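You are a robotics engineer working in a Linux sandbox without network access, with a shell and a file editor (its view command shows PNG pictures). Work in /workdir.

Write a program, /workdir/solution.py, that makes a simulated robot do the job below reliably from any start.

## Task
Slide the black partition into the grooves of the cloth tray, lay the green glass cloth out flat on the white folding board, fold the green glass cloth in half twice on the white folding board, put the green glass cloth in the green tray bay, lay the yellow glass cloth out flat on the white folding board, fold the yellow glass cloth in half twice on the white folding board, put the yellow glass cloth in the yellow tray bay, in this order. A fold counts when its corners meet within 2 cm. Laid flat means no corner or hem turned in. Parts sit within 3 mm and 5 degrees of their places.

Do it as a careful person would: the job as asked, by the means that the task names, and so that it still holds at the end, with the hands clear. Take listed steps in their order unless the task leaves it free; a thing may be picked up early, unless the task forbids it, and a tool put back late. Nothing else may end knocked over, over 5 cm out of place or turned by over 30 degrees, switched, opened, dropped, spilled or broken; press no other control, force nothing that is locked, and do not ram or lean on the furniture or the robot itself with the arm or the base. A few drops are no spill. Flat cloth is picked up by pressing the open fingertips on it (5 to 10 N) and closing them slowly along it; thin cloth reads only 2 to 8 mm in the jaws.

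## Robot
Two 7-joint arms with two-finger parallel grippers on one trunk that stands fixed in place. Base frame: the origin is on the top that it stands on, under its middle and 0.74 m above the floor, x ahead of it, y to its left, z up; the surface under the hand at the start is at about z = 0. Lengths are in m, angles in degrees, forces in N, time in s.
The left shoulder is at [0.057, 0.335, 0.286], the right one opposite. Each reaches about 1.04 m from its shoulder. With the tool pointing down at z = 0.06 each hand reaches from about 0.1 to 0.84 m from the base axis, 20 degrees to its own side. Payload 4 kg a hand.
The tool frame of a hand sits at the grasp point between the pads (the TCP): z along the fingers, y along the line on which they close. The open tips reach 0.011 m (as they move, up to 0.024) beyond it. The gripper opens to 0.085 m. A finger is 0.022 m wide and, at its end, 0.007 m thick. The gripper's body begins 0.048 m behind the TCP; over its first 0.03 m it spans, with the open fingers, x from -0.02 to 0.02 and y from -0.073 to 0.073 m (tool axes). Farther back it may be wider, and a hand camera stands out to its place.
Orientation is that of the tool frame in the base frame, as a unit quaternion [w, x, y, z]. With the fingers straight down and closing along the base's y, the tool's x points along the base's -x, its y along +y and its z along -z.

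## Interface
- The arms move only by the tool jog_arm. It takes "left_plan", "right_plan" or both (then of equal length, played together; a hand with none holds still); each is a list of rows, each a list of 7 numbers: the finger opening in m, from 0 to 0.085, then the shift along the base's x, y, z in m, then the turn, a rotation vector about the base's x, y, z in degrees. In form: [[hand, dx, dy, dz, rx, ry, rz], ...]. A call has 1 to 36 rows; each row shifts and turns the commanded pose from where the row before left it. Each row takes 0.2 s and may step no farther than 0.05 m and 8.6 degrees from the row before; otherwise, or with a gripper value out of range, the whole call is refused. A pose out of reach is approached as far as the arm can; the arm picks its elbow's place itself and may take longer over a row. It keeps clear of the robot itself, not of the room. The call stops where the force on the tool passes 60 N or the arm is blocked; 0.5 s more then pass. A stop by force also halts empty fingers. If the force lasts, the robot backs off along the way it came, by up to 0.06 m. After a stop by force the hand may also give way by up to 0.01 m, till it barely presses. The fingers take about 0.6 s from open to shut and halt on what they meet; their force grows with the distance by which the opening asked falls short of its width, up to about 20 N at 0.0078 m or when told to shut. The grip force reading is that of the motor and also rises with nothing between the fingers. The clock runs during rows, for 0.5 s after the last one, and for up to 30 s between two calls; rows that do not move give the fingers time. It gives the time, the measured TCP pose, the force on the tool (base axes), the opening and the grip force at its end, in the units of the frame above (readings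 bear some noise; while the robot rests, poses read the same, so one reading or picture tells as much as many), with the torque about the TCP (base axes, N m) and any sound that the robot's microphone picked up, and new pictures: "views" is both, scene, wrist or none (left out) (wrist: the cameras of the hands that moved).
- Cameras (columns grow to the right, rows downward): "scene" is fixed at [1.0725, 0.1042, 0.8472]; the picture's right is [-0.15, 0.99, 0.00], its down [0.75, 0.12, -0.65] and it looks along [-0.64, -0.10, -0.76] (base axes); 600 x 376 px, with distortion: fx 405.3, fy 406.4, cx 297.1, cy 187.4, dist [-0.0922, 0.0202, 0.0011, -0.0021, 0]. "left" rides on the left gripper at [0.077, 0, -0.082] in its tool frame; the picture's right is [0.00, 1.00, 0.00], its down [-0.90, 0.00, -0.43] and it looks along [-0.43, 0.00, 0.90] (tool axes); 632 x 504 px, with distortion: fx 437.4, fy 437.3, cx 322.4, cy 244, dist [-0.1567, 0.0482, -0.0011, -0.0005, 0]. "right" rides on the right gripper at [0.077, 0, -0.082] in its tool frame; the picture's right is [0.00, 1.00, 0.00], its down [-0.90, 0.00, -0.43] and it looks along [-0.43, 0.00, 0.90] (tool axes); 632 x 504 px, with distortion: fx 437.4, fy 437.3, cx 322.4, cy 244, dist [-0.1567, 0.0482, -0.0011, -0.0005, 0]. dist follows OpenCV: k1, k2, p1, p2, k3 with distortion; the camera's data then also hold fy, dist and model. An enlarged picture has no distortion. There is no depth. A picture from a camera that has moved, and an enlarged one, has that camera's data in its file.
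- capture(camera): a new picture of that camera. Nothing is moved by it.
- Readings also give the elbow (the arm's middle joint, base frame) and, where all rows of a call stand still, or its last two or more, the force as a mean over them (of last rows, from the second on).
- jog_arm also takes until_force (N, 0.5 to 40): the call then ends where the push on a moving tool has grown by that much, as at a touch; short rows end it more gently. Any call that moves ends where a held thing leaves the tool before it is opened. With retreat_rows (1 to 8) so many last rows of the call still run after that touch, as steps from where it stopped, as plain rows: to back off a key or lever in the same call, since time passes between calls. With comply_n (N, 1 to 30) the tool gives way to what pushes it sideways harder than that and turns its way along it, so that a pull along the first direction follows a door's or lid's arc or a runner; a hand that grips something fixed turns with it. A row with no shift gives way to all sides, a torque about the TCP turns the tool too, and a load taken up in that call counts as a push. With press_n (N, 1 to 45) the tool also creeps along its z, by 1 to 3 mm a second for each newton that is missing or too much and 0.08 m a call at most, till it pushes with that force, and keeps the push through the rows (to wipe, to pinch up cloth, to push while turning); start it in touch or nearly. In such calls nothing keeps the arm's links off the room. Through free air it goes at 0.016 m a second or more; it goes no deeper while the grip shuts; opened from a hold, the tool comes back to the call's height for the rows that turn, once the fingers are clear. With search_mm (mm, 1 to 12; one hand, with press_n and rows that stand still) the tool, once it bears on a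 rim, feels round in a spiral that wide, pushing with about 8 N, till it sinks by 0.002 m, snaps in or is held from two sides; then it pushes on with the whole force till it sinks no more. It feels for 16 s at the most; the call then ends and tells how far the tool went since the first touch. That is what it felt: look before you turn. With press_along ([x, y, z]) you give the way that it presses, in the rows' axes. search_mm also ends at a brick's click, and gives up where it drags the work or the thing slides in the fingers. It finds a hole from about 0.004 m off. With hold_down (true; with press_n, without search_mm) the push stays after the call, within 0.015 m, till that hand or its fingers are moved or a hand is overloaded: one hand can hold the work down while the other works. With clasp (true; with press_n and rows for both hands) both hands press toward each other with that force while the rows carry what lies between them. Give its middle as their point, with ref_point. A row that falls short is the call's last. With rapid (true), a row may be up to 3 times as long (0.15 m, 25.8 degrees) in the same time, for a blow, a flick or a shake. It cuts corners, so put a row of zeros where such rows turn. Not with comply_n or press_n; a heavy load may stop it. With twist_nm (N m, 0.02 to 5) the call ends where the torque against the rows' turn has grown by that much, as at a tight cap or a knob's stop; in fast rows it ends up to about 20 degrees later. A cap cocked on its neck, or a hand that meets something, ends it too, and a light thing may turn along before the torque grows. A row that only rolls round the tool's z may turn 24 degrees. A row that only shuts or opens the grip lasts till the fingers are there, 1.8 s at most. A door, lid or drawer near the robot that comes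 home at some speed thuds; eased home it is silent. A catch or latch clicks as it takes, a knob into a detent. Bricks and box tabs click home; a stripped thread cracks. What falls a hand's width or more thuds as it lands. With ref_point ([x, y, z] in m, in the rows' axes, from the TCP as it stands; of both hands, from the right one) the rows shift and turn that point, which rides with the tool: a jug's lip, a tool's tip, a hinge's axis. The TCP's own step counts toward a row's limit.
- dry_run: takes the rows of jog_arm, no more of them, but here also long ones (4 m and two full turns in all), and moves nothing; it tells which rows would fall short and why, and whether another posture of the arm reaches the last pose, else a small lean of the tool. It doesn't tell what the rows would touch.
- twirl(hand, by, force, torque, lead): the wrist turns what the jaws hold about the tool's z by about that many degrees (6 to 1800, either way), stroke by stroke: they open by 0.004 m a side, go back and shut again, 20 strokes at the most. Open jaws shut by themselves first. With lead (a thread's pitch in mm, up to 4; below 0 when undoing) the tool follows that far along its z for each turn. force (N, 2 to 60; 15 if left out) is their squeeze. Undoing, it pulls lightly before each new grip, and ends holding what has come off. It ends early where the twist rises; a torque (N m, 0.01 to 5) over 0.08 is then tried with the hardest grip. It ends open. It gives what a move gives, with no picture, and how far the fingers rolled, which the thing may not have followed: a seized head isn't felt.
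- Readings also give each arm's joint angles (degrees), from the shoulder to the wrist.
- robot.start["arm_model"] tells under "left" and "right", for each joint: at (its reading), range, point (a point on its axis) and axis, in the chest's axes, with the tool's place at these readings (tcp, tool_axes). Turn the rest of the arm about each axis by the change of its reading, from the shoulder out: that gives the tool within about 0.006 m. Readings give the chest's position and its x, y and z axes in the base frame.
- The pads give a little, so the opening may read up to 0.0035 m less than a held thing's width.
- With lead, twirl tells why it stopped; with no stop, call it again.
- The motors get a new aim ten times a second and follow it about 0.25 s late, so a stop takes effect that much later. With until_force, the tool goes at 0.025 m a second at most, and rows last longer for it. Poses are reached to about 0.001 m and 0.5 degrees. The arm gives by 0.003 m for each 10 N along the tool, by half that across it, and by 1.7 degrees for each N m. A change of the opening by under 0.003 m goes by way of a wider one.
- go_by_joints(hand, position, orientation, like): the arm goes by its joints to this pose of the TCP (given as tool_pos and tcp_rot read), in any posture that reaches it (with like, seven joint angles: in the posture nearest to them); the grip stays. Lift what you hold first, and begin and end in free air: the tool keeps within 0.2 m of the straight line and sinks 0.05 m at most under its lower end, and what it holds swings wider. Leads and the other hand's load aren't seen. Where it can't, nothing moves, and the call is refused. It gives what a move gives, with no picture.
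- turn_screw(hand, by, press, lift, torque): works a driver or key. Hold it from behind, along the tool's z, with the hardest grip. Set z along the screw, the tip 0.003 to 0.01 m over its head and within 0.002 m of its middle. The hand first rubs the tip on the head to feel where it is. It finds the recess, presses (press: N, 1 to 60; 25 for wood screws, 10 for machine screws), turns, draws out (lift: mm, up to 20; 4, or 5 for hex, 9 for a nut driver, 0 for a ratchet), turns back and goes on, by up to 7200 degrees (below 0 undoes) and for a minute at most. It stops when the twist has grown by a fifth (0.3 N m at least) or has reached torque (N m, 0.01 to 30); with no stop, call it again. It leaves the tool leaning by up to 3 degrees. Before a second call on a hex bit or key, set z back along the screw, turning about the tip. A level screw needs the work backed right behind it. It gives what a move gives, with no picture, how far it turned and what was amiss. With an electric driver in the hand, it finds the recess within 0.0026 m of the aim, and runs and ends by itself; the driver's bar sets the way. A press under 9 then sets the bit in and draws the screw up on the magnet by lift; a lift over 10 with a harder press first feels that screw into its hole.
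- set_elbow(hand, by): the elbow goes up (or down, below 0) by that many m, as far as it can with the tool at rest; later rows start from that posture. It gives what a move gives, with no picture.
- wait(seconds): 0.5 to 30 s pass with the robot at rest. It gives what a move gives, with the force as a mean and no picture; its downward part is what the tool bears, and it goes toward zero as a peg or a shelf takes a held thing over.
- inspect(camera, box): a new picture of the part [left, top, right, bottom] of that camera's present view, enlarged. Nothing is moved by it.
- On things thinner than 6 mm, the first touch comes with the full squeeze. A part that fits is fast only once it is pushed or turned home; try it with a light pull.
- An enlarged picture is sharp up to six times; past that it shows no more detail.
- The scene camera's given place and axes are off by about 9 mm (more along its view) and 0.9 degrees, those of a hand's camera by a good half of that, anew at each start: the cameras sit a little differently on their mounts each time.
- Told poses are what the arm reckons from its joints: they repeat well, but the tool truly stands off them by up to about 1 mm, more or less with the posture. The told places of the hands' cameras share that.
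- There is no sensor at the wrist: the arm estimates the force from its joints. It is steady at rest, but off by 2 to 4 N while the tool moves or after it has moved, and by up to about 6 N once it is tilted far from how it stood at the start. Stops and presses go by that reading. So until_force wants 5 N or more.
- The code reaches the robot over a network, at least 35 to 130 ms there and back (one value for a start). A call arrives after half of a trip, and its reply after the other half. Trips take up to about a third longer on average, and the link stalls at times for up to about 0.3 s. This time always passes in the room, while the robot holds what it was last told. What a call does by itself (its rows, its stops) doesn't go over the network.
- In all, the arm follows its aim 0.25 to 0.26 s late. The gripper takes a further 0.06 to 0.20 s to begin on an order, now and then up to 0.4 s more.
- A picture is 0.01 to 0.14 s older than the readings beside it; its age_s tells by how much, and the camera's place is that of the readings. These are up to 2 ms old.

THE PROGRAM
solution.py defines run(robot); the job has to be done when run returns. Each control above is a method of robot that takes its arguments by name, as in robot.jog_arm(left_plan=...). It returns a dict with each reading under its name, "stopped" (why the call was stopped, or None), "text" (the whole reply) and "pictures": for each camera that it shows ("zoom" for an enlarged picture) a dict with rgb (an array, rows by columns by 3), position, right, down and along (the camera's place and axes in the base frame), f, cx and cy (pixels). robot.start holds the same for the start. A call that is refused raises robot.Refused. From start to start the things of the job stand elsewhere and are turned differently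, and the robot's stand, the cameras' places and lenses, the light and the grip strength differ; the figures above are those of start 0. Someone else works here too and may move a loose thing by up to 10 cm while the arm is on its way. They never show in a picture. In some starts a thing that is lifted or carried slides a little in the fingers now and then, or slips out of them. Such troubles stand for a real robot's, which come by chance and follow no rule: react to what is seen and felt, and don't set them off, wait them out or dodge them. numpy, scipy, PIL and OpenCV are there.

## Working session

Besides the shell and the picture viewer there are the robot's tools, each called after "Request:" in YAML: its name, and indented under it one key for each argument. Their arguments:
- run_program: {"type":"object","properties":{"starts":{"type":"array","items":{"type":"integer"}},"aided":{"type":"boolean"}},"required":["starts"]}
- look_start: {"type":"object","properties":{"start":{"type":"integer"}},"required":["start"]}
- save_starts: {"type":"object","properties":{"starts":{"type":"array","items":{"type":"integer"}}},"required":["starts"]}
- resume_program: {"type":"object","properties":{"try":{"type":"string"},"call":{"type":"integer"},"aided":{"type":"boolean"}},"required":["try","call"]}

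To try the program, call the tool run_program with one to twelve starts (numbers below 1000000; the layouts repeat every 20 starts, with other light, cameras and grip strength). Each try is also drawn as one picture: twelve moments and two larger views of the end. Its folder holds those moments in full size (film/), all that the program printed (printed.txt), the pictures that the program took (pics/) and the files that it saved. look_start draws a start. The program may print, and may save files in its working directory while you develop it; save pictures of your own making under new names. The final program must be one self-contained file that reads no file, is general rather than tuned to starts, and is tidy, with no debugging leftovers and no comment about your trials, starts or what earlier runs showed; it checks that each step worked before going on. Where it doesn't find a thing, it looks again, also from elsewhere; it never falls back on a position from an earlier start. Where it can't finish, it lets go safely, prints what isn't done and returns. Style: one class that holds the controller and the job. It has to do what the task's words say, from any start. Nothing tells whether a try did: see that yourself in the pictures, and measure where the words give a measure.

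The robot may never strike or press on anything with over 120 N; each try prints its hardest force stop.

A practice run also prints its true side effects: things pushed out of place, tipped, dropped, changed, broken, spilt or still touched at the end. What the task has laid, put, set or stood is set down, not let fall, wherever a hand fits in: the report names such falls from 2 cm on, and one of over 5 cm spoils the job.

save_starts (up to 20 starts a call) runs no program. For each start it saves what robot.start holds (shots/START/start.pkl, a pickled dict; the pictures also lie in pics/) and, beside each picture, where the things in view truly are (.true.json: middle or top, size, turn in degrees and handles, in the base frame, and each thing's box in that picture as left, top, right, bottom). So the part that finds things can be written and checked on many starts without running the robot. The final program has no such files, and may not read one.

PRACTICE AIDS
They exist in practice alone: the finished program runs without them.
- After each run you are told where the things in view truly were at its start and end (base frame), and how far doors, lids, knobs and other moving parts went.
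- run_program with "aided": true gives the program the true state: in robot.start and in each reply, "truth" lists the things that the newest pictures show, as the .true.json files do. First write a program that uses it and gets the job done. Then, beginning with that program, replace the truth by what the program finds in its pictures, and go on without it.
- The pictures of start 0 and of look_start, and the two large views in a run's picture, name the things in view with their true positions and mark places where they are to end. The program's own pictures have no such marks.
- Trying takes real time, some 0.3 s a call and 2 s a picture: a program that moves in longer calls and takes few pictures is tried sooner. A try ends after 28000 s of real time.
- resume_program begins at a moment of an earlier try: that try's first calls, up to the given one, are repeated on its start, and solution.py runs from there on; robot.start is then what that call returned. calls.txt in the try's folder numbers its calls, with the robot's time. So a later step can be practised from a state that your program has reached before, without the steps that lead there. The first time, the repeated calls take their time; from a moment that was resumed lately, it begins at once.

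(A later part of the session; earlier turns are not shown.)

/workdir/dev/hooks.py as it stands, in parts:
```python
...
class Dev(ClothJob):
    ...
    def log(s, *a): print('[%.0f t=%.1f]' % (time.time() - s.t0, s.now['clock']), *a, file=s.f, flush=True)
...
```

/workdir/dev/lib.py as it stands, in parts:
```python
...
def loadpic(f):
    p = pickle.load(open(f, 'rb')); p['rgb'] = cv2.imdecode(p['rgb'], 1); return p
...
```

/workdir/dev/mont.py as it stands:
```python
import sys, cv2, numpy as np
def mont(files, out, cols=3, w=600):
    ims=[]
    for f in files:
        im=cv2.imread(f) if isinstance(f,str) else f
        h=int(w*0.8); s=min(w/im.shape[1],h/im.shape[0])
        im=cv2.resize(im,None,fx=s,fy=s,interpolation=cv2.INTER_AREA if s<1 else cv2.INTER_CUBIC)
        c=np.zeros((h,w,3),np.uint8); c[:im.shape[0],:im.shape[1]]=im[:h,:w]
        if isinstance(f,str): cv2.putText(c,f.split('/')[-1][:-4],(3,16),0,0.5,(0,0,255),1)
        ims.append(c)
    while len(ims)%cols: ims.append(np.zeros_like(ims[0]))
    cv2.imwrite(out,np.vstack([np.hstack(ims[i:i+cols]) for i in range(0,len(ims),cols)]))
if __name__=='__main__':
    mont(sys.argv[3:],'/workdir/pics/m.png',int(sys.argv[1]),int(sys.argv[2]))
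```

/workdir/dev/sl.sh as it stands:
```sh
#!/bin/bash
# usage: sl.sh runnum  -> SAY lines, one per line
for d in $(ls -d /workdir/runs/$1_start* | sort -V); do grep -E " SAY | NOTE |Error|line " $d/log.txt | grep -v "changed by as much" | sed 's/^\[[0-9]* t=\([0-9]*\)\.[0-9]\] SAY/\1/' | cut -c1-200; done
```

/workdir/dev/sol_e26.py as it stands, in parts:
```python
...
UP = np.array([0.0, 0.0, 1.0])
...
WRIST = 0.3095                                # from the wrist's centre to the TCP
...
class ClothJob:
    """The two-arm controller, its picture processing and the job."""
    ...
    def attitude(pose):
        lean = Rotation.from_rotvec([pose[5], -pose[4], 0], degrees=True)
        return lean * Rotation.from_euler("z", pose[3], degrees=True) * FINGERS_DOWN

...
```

```bash
cd /workdir/dev && cat p7_fold.py p8_job.py hooks.py r3.py; cat build.sh rb.sh e27.py state.py resume_state.py
```

```text
    # ---------------------------------------------------------------- folding and storing

    def crease_end(self, seen, a, b, out, inset):
        """The place just inside the outline, in the middle between corners a and b; out is the way out of the cloth."""
        frame = np.array([*(a + b) / 2, self.heading(out)])
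        local = self.within(frame, seen.ring)
        return self.at(frame, np.median(local[(np.abs(local[:, 1]) < 0.015) & (local[:, 0] > -0.05), 0]) - inset, 0)

    def fold(self, seen, ends, yaws, inset):
        """Lifts the cloth by both ends of a middle line, so that its halves hang together, and lays it down doubled.

        ends names for each hand the two corners between which it pinches."""
        tips = self.square(seen)[0]
        line = self.unit(tips[ends["left"]].mean(0) - tips[ends["right"]].mean(0))
        spots = {h: SimpleNamespace(place=self.crease_end(seen, *tips[ends[h]], SIDE[h] * line, inset),
                                    yaw=self.heading(line) + yaws[h], stay=np.zeros(2)) for h in HANDS}
        if (self.pinch(spots, seen) and self.lift(HANDS, 0.025, rest=1)
                and max(self.lopsidedness(h, seen.colour, -SIDE[h] * line) for h in HANDS) < 0.014
                and self.hang_across(0.1, 0, 0.165) and self.draw_over_edge(HANDS, CLOTH / 2, (-0.05, 0), 0.012, self.fold_tilt)):
            self.let_go(HANDS, 0.026)
            return True
        self.put_down()
        return False

    def fold_once(self, seen):
        return self.fold(seen, {"left": [1, 2], "right": [0, 3]}, {"left": 0, "right": -180}, 0.011)

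    def fold_twice(self, seen):
        return self.fold(seen, {"left": [0, 1], "right": [2, 3]}, {"left": 180, "right": -180}, 0.02)

    def bay(self, colour):
        """The tray's x at the middle of this colour's bay."""
        return BAY_OFFSET if colour == "green" else -BAY_OFFSET

    def turn_to_tray(self, seen):
        """Presses on the folded cloth and slides it in front of its bay, turning its spine from the robot to the tray."""
        tips = self.square(seen)[0]
        spine = self.heading(tips[2] + tips[3] - tips[0] - tips[1])
        turn = self.wrap(self.board[2] + 90 - spine)
        x = np.clip(self.within(self.board, self.at(self.tray, self.bay(seen.colour), 0))[0], -0.085, 0.085)
        spot = self.spot("left", tips.mean(0), self.way(spine + 45), then=turn)
        if not self.land({"left": spot}, 0.08, seen):
            return False
        self.press({"left": self.at(self.board, x, 0.03) - spot.place}, [0.08] * 14, 5, turn)
        self.lift(["left"], 0.05)
        return True

    def slide_into_bay(self, seen):
        """Takes the folded cloth at its spine, which faces the tray, and draws it over the wall into its bay."""
        tips = self.square(seen)[0]
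        inward = self.unit(tips[0] + tips[3] - tips[1] - tips[2])
        turn = self.wrap(self.wrap(self.tray[2], 180) - 90 - self.heading(inward))
        spot = self.spot("left", (tips[1] + tips[2]) / 2 + 0.008 * inward, inward)
        if not (self.pinch({"left": spot}, seen, 0.06) and self.now["left_opening"] > self.spine_grip):
            self.put_down()
            return False
        frame = np.array([*self.at(self.tray, self.bay(seen.colour), 0), self.wrap(self.tray[2], 180)])
        path = ((-0.17, 0.045, 5), (-0.135, 0.06, 15), (-0.05, 0.058, 25), (0.02, 0.035, 25), (0.052, 0.016, 15))
        held = self.carry([self.together(["left"], self.at(frame, 0, y), z, turn, -tilt * self.way(frame[2] + 90))
                           for y, z, tilt in path], step=0.02)
        self.let_go(["left"], 0.03)
        return held

    def hang_into_bay(self, seen):
        """Takes the folded cloth where its four corners meet, so that they stay together, and lays it into its bay."""
        tips = self.square(seen)[0]
        inward = self.unit(tips[3] - tips[1])
        frame = np.array([*self.at(self.tray, self.bay(seen.colour), 0), self.wrap(self.tray[2], 180)])
        outward = self.unit(self.unit(frame[:2] - self.tray[:2]) + self.way(frame[2] + 90))
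        turn = self.wrap(self.heading(-outward) - self.heading(inward))
        spot = self.spot("left", tips[1] + 0.052 * inward, inward, then=turn)
        if not (self.pinch({"left": spot}, seen, 0.06) and self.now["left_opening"] > self.spine_grip):
            return False
        start = frame[:2] - 0.085 * outward
        held = (self.hang(["left"], spot.place + 0.04 * inward, 0.2) and self.hang_over(start, turn)
                and self.drape(["left"], frame[:2] + 0.043 * outward, 0.03))
        self.put_down()
        return held

    def hang_over(self, start, turn):
        return self.carry([self.together(["left"], start, z, turn) for z in (0.2, 0.14)], step=0.025, rest=1)
    # ---------------------------------------------------------------- the job

    sweep, overdraw, fold_tilt, spine_grip, hem_inset = 0.02, 0.003, 30, 0.0031, 0.012

    def free_hands(self):
        """Sets down whatever the hands hold."""
        for h in HANDS:
            if self.load[h] and not self.load[h].cloth:
                self.set_plate_down(h)
        self.put_down()

    def persist(self, step, tries, failure):
        """Repeats a step until it tells that it worked."""
        for _ in range(tries):
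            worked = step()
            self.free_hands()
            if worked:
                return
        raise RuntimeError(failure)

    def extent(self, seen):
        """The sides, shorter first, of the smallest rectangle round the cloth."""
        return np.sort(cv2.minAreaRect(seen.ring.astype(np.float32))[1])

    def has_shape(self, seen, shares):
        """Whether the outline fills a rectangle with these shares of the cloth's side, as it does when the layers' corners meet."""
        sides = self.extent(seen)
        return np.all(np.abs(sides - CLOTH * np.array(shares)) < 0.04) and seen.cover * CLOTH ** 2 > 0.75 * sides.prod()

    def fold_up(self, colour):
        """One go at laying the cloth out and folding it twice; tells whether it is seen to lie so."""
        if not self.fold_once(self.lay_flat(colour)):
            return False
        seen = self.find_cloth(colour)
        for _ in range(3):
            if not self.has_shape(seen, (0.5, 1)):
                break
            self.fold_twice(seen)
            seen = self.find_cloth(colour)
        self.folded = seen
        return self.has_shape(seen, (0.5, 0.5))

    def store(self, colour):
        """Puts the folded cloth into its bay."""
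        self.persist(lambda: self.turn_to_tray(self.find_cloth(colour)), 3, "the folded %s cloth could not be turned" % colour)
        self.park()
        self.follow_tray()
        self.persist(lambda: self.slide_into_bay(self.find_cloth(colour)), 4, "the folded %s cloth could not be picked up" % colour)

    def do_cloth(self, colour):
        self.colour = colour
        self.persist(lambda: self.fold_up(colour), 4, "the %s cloth could not be folded" % colour)
        self.store(colour)


import time, pickle, traceback
np.set_printoptions(precision=4, suppress=True, linewidth=220)
class Cap(BaseException): pass
class Dev(ClothJob):
    cap = 400; colour = 'green'
    def __init__(s, robot):
        outer = s
        class R:
            def __getattr__(_, n):
                v = getattr(robot, n)
                if not callable(v) or n == 'Refused': return v
                def call(**kw):
                    r = v(**kw)
                    if r.get('truth'): outer.truth = r['truth']; outer.known.update({t['name']: t for t in r['truth']})
                    if n in ('go_by_joints', 'set_elbow'): outer.log('STRAIGHTEN', n[:3], kw['hand'][0]); outer.log('joints', np.int32(outer.now[kw['hand'] + '_joint angles']), '->', np.int32(r[kw['hand'] + '_joint angles']), r['clock'])
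                    return r
                return call
        s.known = {t['name']: t for t in robot.start.get('truth') or []}
        super().__init__(R()); s.t0 = time.time(); s.f = open('log.txt', 'w'); s.npic = 0; s.truth = robot.start.get('truth')
    def log(s, *a): print('[%.0f t=%.1f]' % (time.time() - s.t0, s.now['clock']), *a, file=s.f, flush=True)
    def say(s, *a): s.log('SAY', *a)
    def jog(s, plans, **kw):
        if s.now['clock'] > s.cap and not any(s.load.values()): raise Cap()
        ok = super().jog(plans, **kw)
        extra = [l for l in s.now['text'].split('\n') if not l.startswith(('left_', 'right_', 'clock', 'chest', 'left joints', 'right joints', 'stops so far'))]
        if extra: s.log('NOTE', extra)
        s.log('  jog', len(next(iter(plans.values()))), {k: v for k, v in kw.items()}, *[(h[0], np.round(s.where(h), 3).tolist(), 'F', s.now[h + '_ft_force'], 'o', s.now[h + '_opening'], 'j', np.int32(s.now[h + '_joint angles']).tolist(), 'el', np.round(s.now[h + '_elbow'], 2).tolist()) for h in plans])
        return ok
    def keep(s, pic):
        s.npic += 1; s.log('  pic', s.npic, pic['camera'])
        pickle.dump(dict(pic, rgb=cv2.imencode('.png', pic['rgb'])[1], truth=s.truth, poses={h: s.where(h) for h in HANDS}, grip=dict(s.grip), clock=s.now['clock'], board=s.board, tray=s.tray, stand=s.stand), open('p%03d.pkl' % s.npic, 'wb'))
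        return pic
    def picture(s, camera): return s.keep(super().picture(camera))
    def close_up(s, frame, size): return s.keep(super().close_up(frame, size))
    def thing(s, name): return next((x for n, x in s.known.items() if n.startswith(name)), {})
    def cloth(s, colour): return np.array(s.thing(colour + ' glass').get('own_corners', np.zeros((4, 3))))
    def index(s):
        G = np.array([[0.607, -0.248, 0.311], [0.609, -0.178, 0.338], [0.601, -0.212, 0.342], [0.593, -0.241, 0.347], [0.584, -0.223, 0.319], [0.482, -0.175, 0.215], [0.576, -0.194, 0.321], [0.607, -0.227, 0.359], [0.581, -0.248, 0.372], [0.536, -0.244, 0.285], [0.563, -0.243, 0.297], [0.604, -0.205, 0.33], [0.614, -0.227, 0.35], [0.617, -0.251, 0.359], [0.588, -0.19, 0.328], [0.563, -0.236, 0.372], [0.497, -0.204, 0.239], [0.48, -0.259, 0.272], [0.604, -0.222, 0.323], [0.546, -0.236, 0.279]])
        return int(np.argmin(np.linalg.norm(G[:, :2] - s.thing('green glass')['centre'][:2], axis=1)))
    def tag(s, name): s.log('TAG', name, s.npic)
    def note(s, name): s.close_up(s.board, (0.6, 0.7)); s.tag(name)
    def fit(s, model, guess, spread, spans):
        x, share = ClothJob.fit(model, guess, spread, spans); s.log('fit', x, round(share, 2)); return x, share
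    def calibrate(s):
        ok = super().calibrate()
        if s.known and s.board is not None: s.say('calib', ok, 'board', np.round((s.board[:2] - s.thing('white')['top'][:2]) * 1000, 1), 'tray', np.round((s.tray[:2] - s.thing('cloth tray')['centre'][:2]) * 1000, 1), 'edge', s.edge and round(s.edge, 3))
        return ok
    def find_partition(s):
        p = super().find_partition(); s.say('plate', p.frame, 'standing' if p.standing else 'tilt %.0f' % p.tilt, round(p.share, 2), s.thing('partition').get('centre')); return p
    def fit_partition(s):
        ok = super().fit_partition(); s.say('partition', ok, s.thing('partition').get('centre')); return ok
    def slide_in(s, shift):
        ok = super().slide_in(shift); s.say('slid', ok, s.now['left_opening']); return ok
    def sight(s, pic, colour, centre):
        s.tag('look'); s.last_seen = seen = super().sight(pic, colour, centre); return seen
    def agreement(s, hand, place, seen):
        a = super().agreement(hand, place, seen); s.log('agreement', hand, round(a, 2)); s.tag('hover')
        if a < 0.6: s.say('low agreement', round(a, 2))
        return a
    def pinch(s, spots, seen, *a):
        ok = super().pinch(spots, seen, *a); s.say('pinch' if ok else 'MISS', *['%s%.1f' % (h[0], 1000 * s.now[h + '_opening']) for h in spots]); return ok
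    def lopsidedness(s, *a):
        r = super().lopsidedness(*a); s.tag('ridge'); s.say('lop %.0f' % (r * 1000)); return r
    def open_out(s, holder, seen, tail, least):
        s.say('tail d%.0f m%.2f a%.0f' % (1000 * np.linalg.norm(tail.tip - s.tips(holder)[:2]), tail.merit, tail.angle), (tail.lengths * 1000).astype(int)); return super().open_out(holder, seen, tail, least)
    def can_join(s, holder, spot):
        r = super().can_join(holder, spot); s.say('join' if r else 'NOJOIN', np.int32(1000 * s.within(s.board, spot.place))); return r
    def lay_with_neighbour(s, holder, seen, single):
        if single: s.say('apex?', [(int(1000 * np.linalg.norm(c.tip - s.tips(holder)[:2])), round(c.merit, 1)) for c in seen.corners if c.merit > 0.1])
        return super().lay_with_neighbour(holder, seen, single)
    def hem_odds(s, seen, a, b):
        r = super().hem_odds(seen, a, b)
        if r > 0.02: s.log('odds', np.int32(1000 * s.within(s.board, a.tip)), np.int32(1000 * s.within(s.board, b.tip)), round(r, 2))
        return r
    def lay_by_corners(s, sense): s.say('lay', sense); return super().lay_by_corners(sense)
    def drag(s, seen, sense): s.say('drag', sense); return super().drag(seen, sense)
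    def find_cloth(s, colour):
        seen = super().find_cloth(colour); t = s.thing(colour + ' glass'); out = ['%s %.2f/%s' % (colour[0], seen.cover, t.get('lies_open'))]
        if seen.cover > 0.8:
            tips, short, sides = s.square(seen); out += [np.round(sides * 1000).astype(int), np.round(short * 1000).astype(int), np.round(s.sharpness(seen), 1)]
            if t: out += ['in', [int(1000 * cv2.pointPolygonTest(seen.ring.astype(np.float32), tuple(map(float, q)), True)) for q in (min(s.cloth(colour)[:, :2], key=lambda q: np.linalg.norm(q - tip)) for tip in tips)]]
        s.say(*out); return seen
    def gaps(s, name, seen=None):
        c = s.cloth(s.colour); d = np.linalg.norm(c[:, None] - c[None], axis=2); ext = np.round(s.extent(seen) * 1000).astype(int) if seen else ''
        if name == 'fold1':
            k = 1 + int(np.argmin(d[0, 1:])); r = [i for i in range(1, 4) if i != k]
            pairs = [sorted(p, key=lambda i: c[i, 2]) for p in ((0, k), r)]
            s.say(name, ext, [np.round((c[b] - c[a]) * 1000).astype(int).tolist() for a, b in pairs])
        else:
            c = c[np.argsort(c[:, 2])]; s.say(name, ext, 'max %.0f' % (d.max() * 1000), np.round((c - c.mean(0)) * 1000).astype(int).tolist())
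    def fold_twice(s, seen): s.gaps('fold1', seen); return super().fold_twice(seen)
    def turn_to_tray(s, seen): s.gaps('fold2', seen); return super().turn_to_tray(seen)
    def slide_into_bay(s, seen):
        s.gaps('turned', seen); ok = super().slide_into_bay(seen)
        if ok: s.view('left', s.at(s.tray, s.bay(seen.colour), 0), 0.3, 5); s.tag('look'); s.gaps('bay')
        return ok
def guarded(s, body):
    try: body(s); s.say('END')
    except Cap: s.say('CAP')
    except Exception as e: s.say('ERROR', repr(e)); s.log(traceback.format_exc())
def probe(s, name, cams=(), size=(0.5, 0.5)):
    s.close_up((*s.at(s.board, 0.03, 0), s.board[2]), size); s.tag('hung')
    for c in cams: s.picture(c); s.tag('hung')
    c = s.cloth(s.colour); loc = np.c_[s.within(s.board, c), c[:, 2]]
    s.say('P', name, ' '.join('%d:(%.0f %.0f %.0f)' % (k, *(1000 * q)) for k, q in enumerate(loc)), '|', *['%s(%.0f %.0f %.0f)o%.1f' % (h[0], *1000 * s.within(s.board, s.tips(h)), 1000 * s.tips(h)[2], 1000 * s.now[h + '_opening']) for h in HANDS if s.tips(h)[2] < 0.225])
Dev.probe = probe
class V(Dev):
    colour = 'yellow'
    def tips4(s, seen):
        tips = s.square(seen)[0]; out = []
        for k, t in enumerate(tips):
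            way = s.unit(s.unit(t - tips[k - 1]) + s.unit(t - tips[(k + 1) % 4]))
            out.append(seen.ring[np.argmax(np.where(np.linalg.norm(seen.ring - t, axis=1) < 0.03, seen.ring @ way, -9))] + 0.0028 * way)
        return np.array(out)
    def tug(s, seen, tips, ends, by):
        way = s.unit(tips[ends[0]] - tips[ends[1]])
        spots = {h: SimpleNamespace(place=tips[k] + 0.035 * s.unit(s.unit(tips[k - 1] - tips[k]) + s.unit(tips[(k + 1) % 4] - tips[k])), yaw=SIDE[h] * 90) for h, k in zip(HANDS, ends)}
        if s.land(spots, 0.0, seen):
            s.press({h: SIDE[h] * way * by / 2 for h in HANDS}, [0.0] * 3, 5); s.probe('tugged')
            s.lift(HANDS, 0.04)
    def true_up(s):
        for k in range(2):
            seen = s.find_cloth('yellow'); t = s.tips4(seen); d = lambda a, b: np.linalg.norm(t[a] - t[b])
            s.probe('shape'); s.say('diag %.0f %.0f' % (1000 * d(1, 3), 1000 * d(2, 0)), 'far %.0f near %.0f left %.0f right %.0f' % tuple(1000 * d(*p) for p in ((0, 1), (2, 3), (1, 2), (0, 3))))
            if abs(d(1, 3) - d(2, 0)) < 0.005 or k == 1: return seen
            s.tug(seen, t, (1, 3) if d(1, 3) < d(2, 0) else (2, 0), abs(d(1, 3) - d(2, 0)) + 0.006)
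    def fold(s, seen, frame, yaws, inset, bite, end, tilt):
        local = s.within(frame, seen.ring); on = local[np.abs(local[:, 1]) < 0.012, 0]
        spots = {h: SimpleNamespace(place=s.at(frame, np.median(on[SIDE[h] * (on - on.mean()) > 0]) - SIDE[h] * inset, 0), yaw=frame[2] + yaws[h], stay=np.zeros(2)) for h in HANDS}
        s.say('spots', *[np.round(1000 * s.within(s.board, spots[h].place), 1) for h in HANDS])
        if not s.pinch(spots, seen, bite): return
        s.lift(HANDS, 0.025, rest=1); s.probe('ridge', HANDS)
        mid = np.mean([s.tips(h)[:2] for h in HANDS], 0)
        s.carry([s.together(HANDS, mid, 0.165)], step=0.025, rest=1); s.probe('up')
        apart = (s.tips('left') - s.tips('right'))[:2]
        s.carry([s.together(HANDS, s.at(s.board, 0.1, 0), 0.165, s.wrap(s.board[2] + 90 - s.heading(apart)))], step=0.035, rest=1); s.probe('turned')
        s.draw_over_edge(HANDS, CLOTH / 2, (end, 0), 0.015, tilt); s.probe('laid')
        s.set_grip(HANDS, 0.016); s.load.update({h: None for h in HANDS})
        s.move({h: [s.where(h) + [-0.035, 0, 0.004, 0, 0, 0], s.where(h) + [-0.04, 0, 0.06, 0, 0, 0]] for h in HANDS}, step=0.02)
    def fold_once(s, seen):
        t = s.tips4(seen); a, b = t[[1, 2]].mean(0), t[[0, 3]].mean(0)
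        s.fold(seen, np.array([*(a + b) / 2, s.heading(a - b)]), {"left": 0, "right": -180}, 0.011, BITE, -0.035, 35)
    def fold_twice(s, seen):
        t = s.tips4(seen)
        s.fold(seen, np.array([*(t[0] + t[1]) / 2, s.heading(t[1] - t[0]) - 90]), {"left": 180, "right": -180}, 0.013, 0.06, 0.0, 45)
def body(s):
    seen = s.true_up(); s.fold_once(seen)
    seen = s.find_cloth('yellow'); s.probe('fold1'); s.fold_twice(seen)
    seen = s.find_cloth('yellow'); s.probe('fold2')
def run(robot):
    s = resumed(robot, V); guarded(s, body)
#!/bin/bash
cd /workdir; cat dev/p[0-9]_*.py dev/hooks.py dev/$1.py > solution.py; python3 -m py_compile solution.py; date
#!/bin/bash
cd /workdir; cat dev/p[0-9]_*.py dev/hooks.py dev/resume_state.py dev/$1.py > solution.py; python3 -m py_compile solution.py; date
class V(Dev):
    variant = 0; spreaded = False
    def first_grasp(s, seen, skip):
        if s.variant == 3 and not s.spreaded:
            s.spreaded = True; c = seen.corners[0]; leg = int(c.lengths.argmax()); n = s.way(s.heading(c.legs[leg]) + (90, -90)[leg])
            spot = s.spot('right', c.tip + 0.025 * c.legs[leg] + 0.017 * n, n)
            if s.land({'right': spot}, 0.012, seen):
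                s.press({'right': n * 0.0365}, np.linspace(0.012, 0.085, 7)[1:], 5); s.lift(['right'], 0.05); s.find_cloth(seen.colour)
        return super().first_grasp(seen, skip)
    def lay_with_neighbour(s, holder, seen, single):
        if s.variant == 2 and not single and not s.spreaded:
            s.spreaded = True; s.lies_free = lambda c: (s.__dict__.pop('once', None) is None and False); s.nfree = 0
            def lf(c):
                s.nfree += 1
                return ClothJob.lies_free(c) if s.nfree > 2 else False
            s.lies_free = lf
            return False
        return super().lay_with_neighbour(holder, seen, single)
    def store(s, colour):
        s.park(); s.follow_tray()
        def go():
            seen = s.find_cloth(colour); s.gaps('fold2', seen); ok = s.hang_into_bay(seen)
            if ok: s.view('left', s.at(s.tray, s.bay(colour), 0), 0.3, 5); s.tag('look'); s.gaps('bay')
            return ok
        s.persist(go, 3, 'bay')
    def hang_over(s, start, turn):
        s.close_up(s.board, (0.5, 0.6)); s.tag('hung'); return super().hang_over(start, turn)
def body(s):
    i = s.index() % 12
    colour, s.variant = (('green', 0), ('yellow', 1), ('yellow', 2), ('green', 0), ('yellow', 1), ('yellow', 3))[i % 6]
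    s.fold_tilt = (30, 15)[i // 6 % 2]
    s.say('variant', i, colour, s.variant, s.fold_tilt)
    s.persist(s.calibrate, 2, 'calib')
    s.persist(s.fit_partition, 4, 'partition')
    s.do_cloth(colour)
def run(robot):
    s = V(robot); s.cap = 380; guarded(s, body)
"""usage: state.py run  -> dev/resume_state.py"""
from lib import *
import re
R = '/workdir/runs/' + sys.argv[1]; mount = {}; first = None
for f in sorted(glob.glob(R + '/p*.pkl'))[::-1]:
    p = loadpic(f)
    first = first or p
    if p['camera'] not in mount and p['board'] is not None:
        u, _, v = np.linalg.svd(p['told'][1]); A = u @ v
        mount[p['camera']] = np.append(A.T @ (p['position'] - p['told'][0]), Rotation.from_matrix(A.T @ ClothJob.axes(p)).as_rotvec()).tolist()
    if len(mount) == 3: break
edge = re.findall(r'edge (\S+)', open(R + '/log.txt').read())[-1]
st = pickle.load(open('/workdir/shots/0/start.pkl', 'rb'))
am = {h: {'point': np.array(st['arm_model'][h]['point']).tolist()} for h in HANDS}
open('/workdir/dev/resume_state.py', 'w').write(f'''def resumed(robot, cls=None):
    robot.start.setdefault('arm_model', {am})
    robot.start['pictures'] = robot.capture(camera='scene')['pictures']
    s = (cls or Dev)(robot); s.mount = {{h: np.array(v) for h, v in {mount}.items()}}; s.board = np.array({first['board'].tolist()}); s.tray = np.array({first['tray'].tolist()})
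    s.stand = np.array({first['stand'].tolist()}); s.edge = {edge}; s.cap = 1e9; s.log('edge', s.edge)
    for h in HANDS:
        if s.grip[h] < 0.012: s.grip[h] = 0.0
    return s
''')
def resumed(robot, cls=None):
    robot.start.setdefault('arm_model', {'left': {'point': [[0.06, 0.33, -0.1283], [0.0574, 0.3347, 0.0], [0.1523, 0.3936, 0.1784], [0.2476, 0.4419, 0.3598], [0.401, 0.316, 0.2959], [0.4802, 0.2543, 0.2619], [0.4801, 0.2544, 0.0945]]}, 'right': {'point': [[0.06, -0.33, -0.1283], [0.0596, -0.3354, 0.0], [0.1301, -0.3476, 0.198], [0.1976, -0.3484, 0.3973], [0.3523, -0.2191, 0.3441], [0.4326, -0.1558, 0.3163], [0.4327, -0.1557, 0.1488]]}})
    robot.start['pictures'] = robot.capture(camera='scene')['pictures']
    s = (cls or Dev)(robot); s.mount = {h: np.array(v) for h, v in {'left': [0.003225861719089489, 0.0011895971689189853, 0.008824508130366823, -0.001500686749846192, -0.0009256982896733956, -0.0012087497397882201], 'scene': [-0.015053080471259375, -0.001553392639462759, -0.010317039166928199, -0.007805660352424945, 0.009803423103055226, -0.0005306022307257514], 'right': [-0.002841645102253734, -0.003659928651876768, 0.005964606124718655, -0.0052816149462752635, 0.0011593268000008742, 0.006564422585783302]}.items()}; s.board = np.array([0.48461785893763243, 0.10410171665192706, -0.0036154507160217854]); s.tray = np.array([0.46964684051294314, 0.41444477216541936, -0.11479032416253637])
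    s.stand = np.array([0.26933104918090467, 0.12951390078682162, -0.12915165422079827]); s.edge = 0.213; s.cap = 1e9; s.log('edge', s.edge)
    for h in HANDS:
        if s.grip[h] < 0.012: s.grip[h] = 0.0
    return s
```

```bash
cd /workdir/dev && cat lib.py | head -40; cat says.sh last.sh pl.py tags2.py; ls /workdir/runs | tail -8; python3 - <<'E'
from lib import *
import re, ast
sh = {'l': np.array([0.0574, 0.3347, 0.286]), 'r': np.array([0.0596, -0.3354, 0.286])}
rows = []
for f in glob.glob('/workdir/runs/038*/log.txt') + glob.glob('/workdir/runs/04*/log.txt'):
    for l in open(f):
        for m in re.finditer(r"\('([lr])', (\[[^\]]*\]), 'F'.*?'j', (\[[^\]]*\])", l):
            p = np.array(ast.literal_eval(m.group(2))); j = ast.literal_eval(m.group(3))
            rows.append((np.linalg.norm(p[:3] - WRIST * ClothJob.attitude(p).apply(UP) - sh[m.group(1)]), j[3], j[5]))
rows = np.array(rows)
for lo in np.arange(0.24, 0.42, 0.02):
    k = (rows[:, 0] > lo) & (rows[:, 0] < lo + 0.02)
    if k.any(): print('%.2f' % lo, k.sum(), rows[k, 1].min(), rows[k, 1].max(), 'j6', rows[k, 2].min(), rows[k, 2].max())
E
```

```text
import pickle, glob, json, sys, os
import numpy as np, cv2
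sys.path.insert(0, '/workdir/dev')
from mont import mont
np.set_printoptions(precision=4, suppress=True, linewidth=220)
exec(''.join(open(f).read() for f in sorted(glob.glob('/workdir/dev/p[0-9]_*.py'))))
def loadpic(f):
    p = pickle.load(open(f, 'rb')); p['rgb'] = cv2.imdecode(p['rgb'], 1); return p
def truth0(R):
    s = int(R.rstrip('/').split('start')[1]) % 20
    return {t['name']: t for t in json.load(open(f'/workdir/shots/{s}/pics/000_scene.true.json'))['things']}
def job():
    class Rb: start = pickle.load(open('/workdir/shots/0/start.pkl', 'rb'))
    return ClothJob(Rb())
def bgr(im): return np.ascontiguousarray(np.clip(im, 0, 255).astype(np.uint8)[:, :, ::-1])
#!/bin/bash
# usage: says.sh runnum [t0 [t1]]
for d in $(ls -d /workdir/runs/$1_start* | sort -V); do echo -n "== ${d##*start}: "; awk -v a=${2:-0} -v b=${3:-99999} '/ SAY | NOTE |STRAIGHTEN/{t=$2; sub(/t=/,"",t); sub(/\]/,"",t); if (t+0>=a && t+0<=b) {$1="";$2=int(t); print}}' $d/log.txt | grep -v "changed by as much" | sed 's/ SAY//; s/hand out of reach, approached as far as the arm can//; s/; the commanded pose is now the measured one//; s/  */ /g' | cut -c1-170 | tr '\n' ';'; echo; done
#!/bin/bash
date; n=$(ls /workdir/runs | tail -1 | cut -c1-3); echo $n; /workdir/dev/sl.sh $n
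"""usage: pl.py run t0 t1 : compact jog lines"""
import sys,re
R='/workdir/runs/'+sys.argv[1]; a,b=float(sys.argv[2]),float(sys.argv[3])
for l in open(R+'/log.txt'):
    m=re.match(r'\[\d+ t=([\d.]+)\]\s+(.*)',l)
    if not m or not a<=float(m[1])<=b: continue
    t,s=m[1],m[2]
    if s.startswith('jog'):
        hs=re.findall(r"\('(\w)', \[(.*?)\], 'F', \[(.*?)\], 'o', ([\d.e-]+)",s)
        print(t,s.split('(')[0].replace("'",''),*['%s[%s] F%s o%.1f'%(h,' '.join('%.0f'%(float(v)*(1000 if i<3 else 1)) for i,v in enumerate(p.split(','))),F.split(',')[2],1000*float(o)) for h,p,F,o in hs])
    elif s.startswith(('SAY','NOTE')): print(t,s[:150])
"""usage: tags2.py cols width tags t0 t1 runs...   top views for 'look' with true corners (size = height), raw pictures for the rest"""
from lib import *
J = job(); ims = []
cols, w, tags, t0, t1 = int(sys.argv[1]), int(sys.argv[2]), sys.argv[3].split(','), float(sys.argv[4]), float(sys.argv[5])
for R in sys.argv[6:]:
    R = '/workdir/runs/' + R
    for l in open(R + '/log.txt'):
        if ' TAG ' not in l: continue
        name, n = l.split()[-2:]
        t = float(l.split('t=')[1].split(']')[0])
        if name not in tags or not t0 <= t <= t1: continue
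        p = loadpic(R + '/p%03d.pkl' % int(n))
        if name.startswith('look'):
            J.board, J.tray = p['board'], p['tray']
            c = p['board'][:2] if p['camera'] == 'scene' else p['position'][:2] + J.way(p['poses'][p['camera']][3]) * p['position'][2] * 0.33
            box = (c[0] - 0.2, c[0] + 0.2, c[1] - 0.25, c[1] + 0.25); im = bgr(J.top_view(p, box, 0.005, 0.001)[0])
            px = lambda q: (int((q[1] - box[2]) * 1000), int((q[0] - box[0]) * 1000))
            for t in p['truth'] or []:
                for k, q in enumerate(t.get('own_corners', [])):
                    cv2.circle(im, px(q), 5, (255, 0, 255), 2); cv2.putText(im, str(k), (px(q)[0] + 6, px(q)[1]), 0, 0.6, (255, 0, 255), 2)
        else:
            im = bgr(p['rgb'])
        cv2.putText(im, '%s:%s t%.0f' % (R.split('start')[1], n, p['clock']), (3, 22), 0, 0.7, (0, 0, 255), 2); ims.append(im)
mont(ims, '/workdir/pics/m.png', cols, w)
038_start127
038_start128
038_start129
038_start130
038_start131
040_start130
041_start130
042_start130
0.24 11 142.0 145.0 j6 -85.0 70.0
0.26 25 138.0 142.0 j6 -46.0 62.0
0.28 50 135.0 139.0 j6 -43.0 61.0
0.30 18 131.0 135.0 j6 0.0 65.0
0.32 35 126.0 133.0 j6 0.0 62.0
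0.34 74 123.0 129.0 j6 -117.0 54.0
0.36 55 119.0 125.0 j6 -16.0 69.0
0.38 91 116.0 121.0 j6 -14.0 80.0
0.40 108 111.0 117.0 j6 -12.0 72.0
```

```bash
cd /workdir/dev && python3 - <<'E'
from lib import *
R = sorted(glob.glob('/workdir/runs/041*'))[0]
f = sorted(glob.glob(R + '/p*.pkl'))[-1]
p = loadpic(f)
for t in p['truth']: print(t)
E
cat /workdir/runs/041*/log.txt | grep SAY | cut -c1-220
```

```text
{'name': 'partition', 'centre': [0.47, 0.416, 0.034], 'size': [0.19, 0.003, 0.06], 'yaw': 90.0, 'tilt': 0, 'foot_top_z': [0.004, 0.064]}
{'name': 'green glass cloth', 'centre': [0.563, -0.243, 0.016], 'corners': [[0.485, -0.262, 0.001], [0.569, -0.368, 0.004], [0.67, -0.226, 0.001], [0.562, -0.144, 0.002]], 'top_z': 0.058, 'own_corners': [[0.557, -0.265, 0.001], [0.67, -0.226, 0.001], [0.556, -0.242, 0.003], [0.548, -0.232, 0.003]], 'lies_open': 0.35}
{'name': 'white folding board', 'top': [0.485, 0.105, 0.005], 'size': [0.356, 0.346], 'yaw': 90.0}
{'name': 'green tray bay', 'top': [0.564, 0.415, 0.004], 'size': [0.188, 0.182], 'yaw': 90.0}
{'name': 'yellow glass cloth', 'centre': [0.493, 0.094, 0.012], 'corners': [[0.43, 0.163, 0.008], [0.436, 0.038, 0.029], [0.557, 0.035, 0.03], [0.563, 0.171, 0.007]], 'top_z': 0.043, 'own_corners': [[0.563, 0.171, 0.007], [0.556, 0.15, 0.006], [0.568, 0.136, 0.006], [0.561, 0.154, 0.007]], 'lies_open': 0.27}
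{'name': 'yellow tray bay', 'top': [0.376, 0.415, 0.004], 'size': [0.188, 0.182], 'yaw': 90.0}
[4 t=231.9] SAY y 0.99/1.0 [270 276 272 274] [1 1 1 3] [0.6 1.  1.  1. ] in [-4, -4, -4, -1]
[5 t=231.9] SAY P shape 0:(149 -132 6) 1:(134 144 7) 2:(-148 137 6) 3:(-128 -135 6) |
[5 t=231.9] SAY diag 382 397 far 275 near 271 left 281 right 276
[19 t=238.7] SAY P tugged 0:(149 -132 6) 1:(137 147 8) 2:(-146 137 6) 3:(-131 -138 6) | l(115 120 6)o0.0 r(-108 -113 6)o0.0
[27 t=243.1] SAY y 0.99/1.0 [274 274 272 276] [1 1 0 3] [0.6 0.9 1.  1. ] in [-3, -4, -4, -2]
[28 t=243.1] SAY P shape 0:(149 -132 6) 1:(136 147 8) 2:(-146 137 6) 3:(-130 -136 6) |
[28 t=243.1] SAY diag 387 397 far 278 near 273 left 280 right 278
[43 t=249.9] SAY P tugged 0:(149 -131 6) 1:(139 149 8) 2:(-144 138 6) 3:(-132 -138 6) | l(115 120 6)o0.0 r(-108 -113 6)o0.0
[52 t=254.2] SAY y 0.99/1.0 [274 273 272 276] [1 1 1 3] [0.6 0.9 0.9 1. ] in [-4, -3, -3, -2]
[53 t=254.2] SAY P shape 0:(149 -131 6) 1:(137 147 8) 2:(-144 137 6) 3:(-131 -136 6) |
[53 t=254.2] SAY diag 389 394 far 277 near 272 left 281 right 277
[90 t=269.6] SAY pinch l2.4 r2.4
[98 t=270.7] SAY P ridge 0:(114 -131 6) 1:(97 148 8) 2:(-109 139 6) 3:(-88 -133 6) | l(-3 135 52)o2.4 r(7 -119 53)o2.4
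[105 t=272.9] SAY P up 0:(13 -136 41) 1:(8 142 45) 2:(-1 144 44) 3:(-1 -126 49) | l(-3 136 165)o2.4 r(7 -119 165)o2.4
[110 t=274.6] SAY P turned 0:(106 -145 40) 1:(108 134 45) 2:(104 136 44) 3:(92 -134 48) | l(100 128 165)o2.4 r(100 -128 165)o2.4
[129 t=279.8] SAY P laid 0:(93 -144 8) 1:(87 135 12) 2:(91 136 8) 3:(86 -137 6) | l(-30 128 12)o2.4 r(-30 -129 12)o2.4
[148 t=291.0] SAY y 0.49/0.53
[149 t=291.0] SAY P shape 0:(92 -144 8) 1:(88 135 12) 2:(92 136 8) 3:(86 -137 6) |
[149 t=291.0] SAY diag 305 313 far 279 near 280 left 124 right 141
[166 t=298.0] SAY P tugged 0:(92 -144 7) 1:(88 136 15) 2:(92 138 8) 3:(86 -138 6) | l(68 111 7)o0.0 r(-24 -116 7)o0.0
[176 t=302.5] SAY y 0.49/0.54
[177 t=302.5] SAY P shape 0:(92 -144 8) 1:(89 136 12) 2:(92 138 7) 3:(86 -137 6) |
[177 t=302.5] SAY diag 309 312 far 281 near 281 left 124 right 141
[241 t=321.6] SAY pinch l4.4 r6.8
[251 t=322.7] SAY P ridge 0:(92 -90 8) 1:(88 89 12) 2:(94 91 8) 3:(84 -84 6) | l(75 -3 53)o4.4 r(-18 1 54)o6.8
[269 t=325.8] SAY P up 0:(93 -14 61) 1:(67 34 61) 2:(67 35 54) 3:(81 1 61) | l(75 -3 168)o4.4 r(-18 1 168)o6.8
[301 t=329.8] SAY P turned 0:(105 67 61) 1:(80 44 60) 2:(84 41 49) 3:(92 52 61) | l(99 46 168)o4.1 r(100 -45 168)o3.6
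[354 t=335.4] SAY P laid 0:(77 69 7) 1:(70 48 6) 2:(83 35 6) 3:(75 52 7) | l(-29 45 18)o4.1 r(-28 -45 19)o3.2
[397 t=350.5] SAY y 0.23/0.27
[398 t=350.5] SAY P fold2 0:(78 67 7) 1:(71 46 6) 2:(83 32 6) 3:(76 50 7) |
[398 t=350.5] SAY END
```

```bash
cd /workdir/dev && python3 tags2.py 4 480 hung,look 254 360 041_start130 && echo ok
```

```text
ok
```

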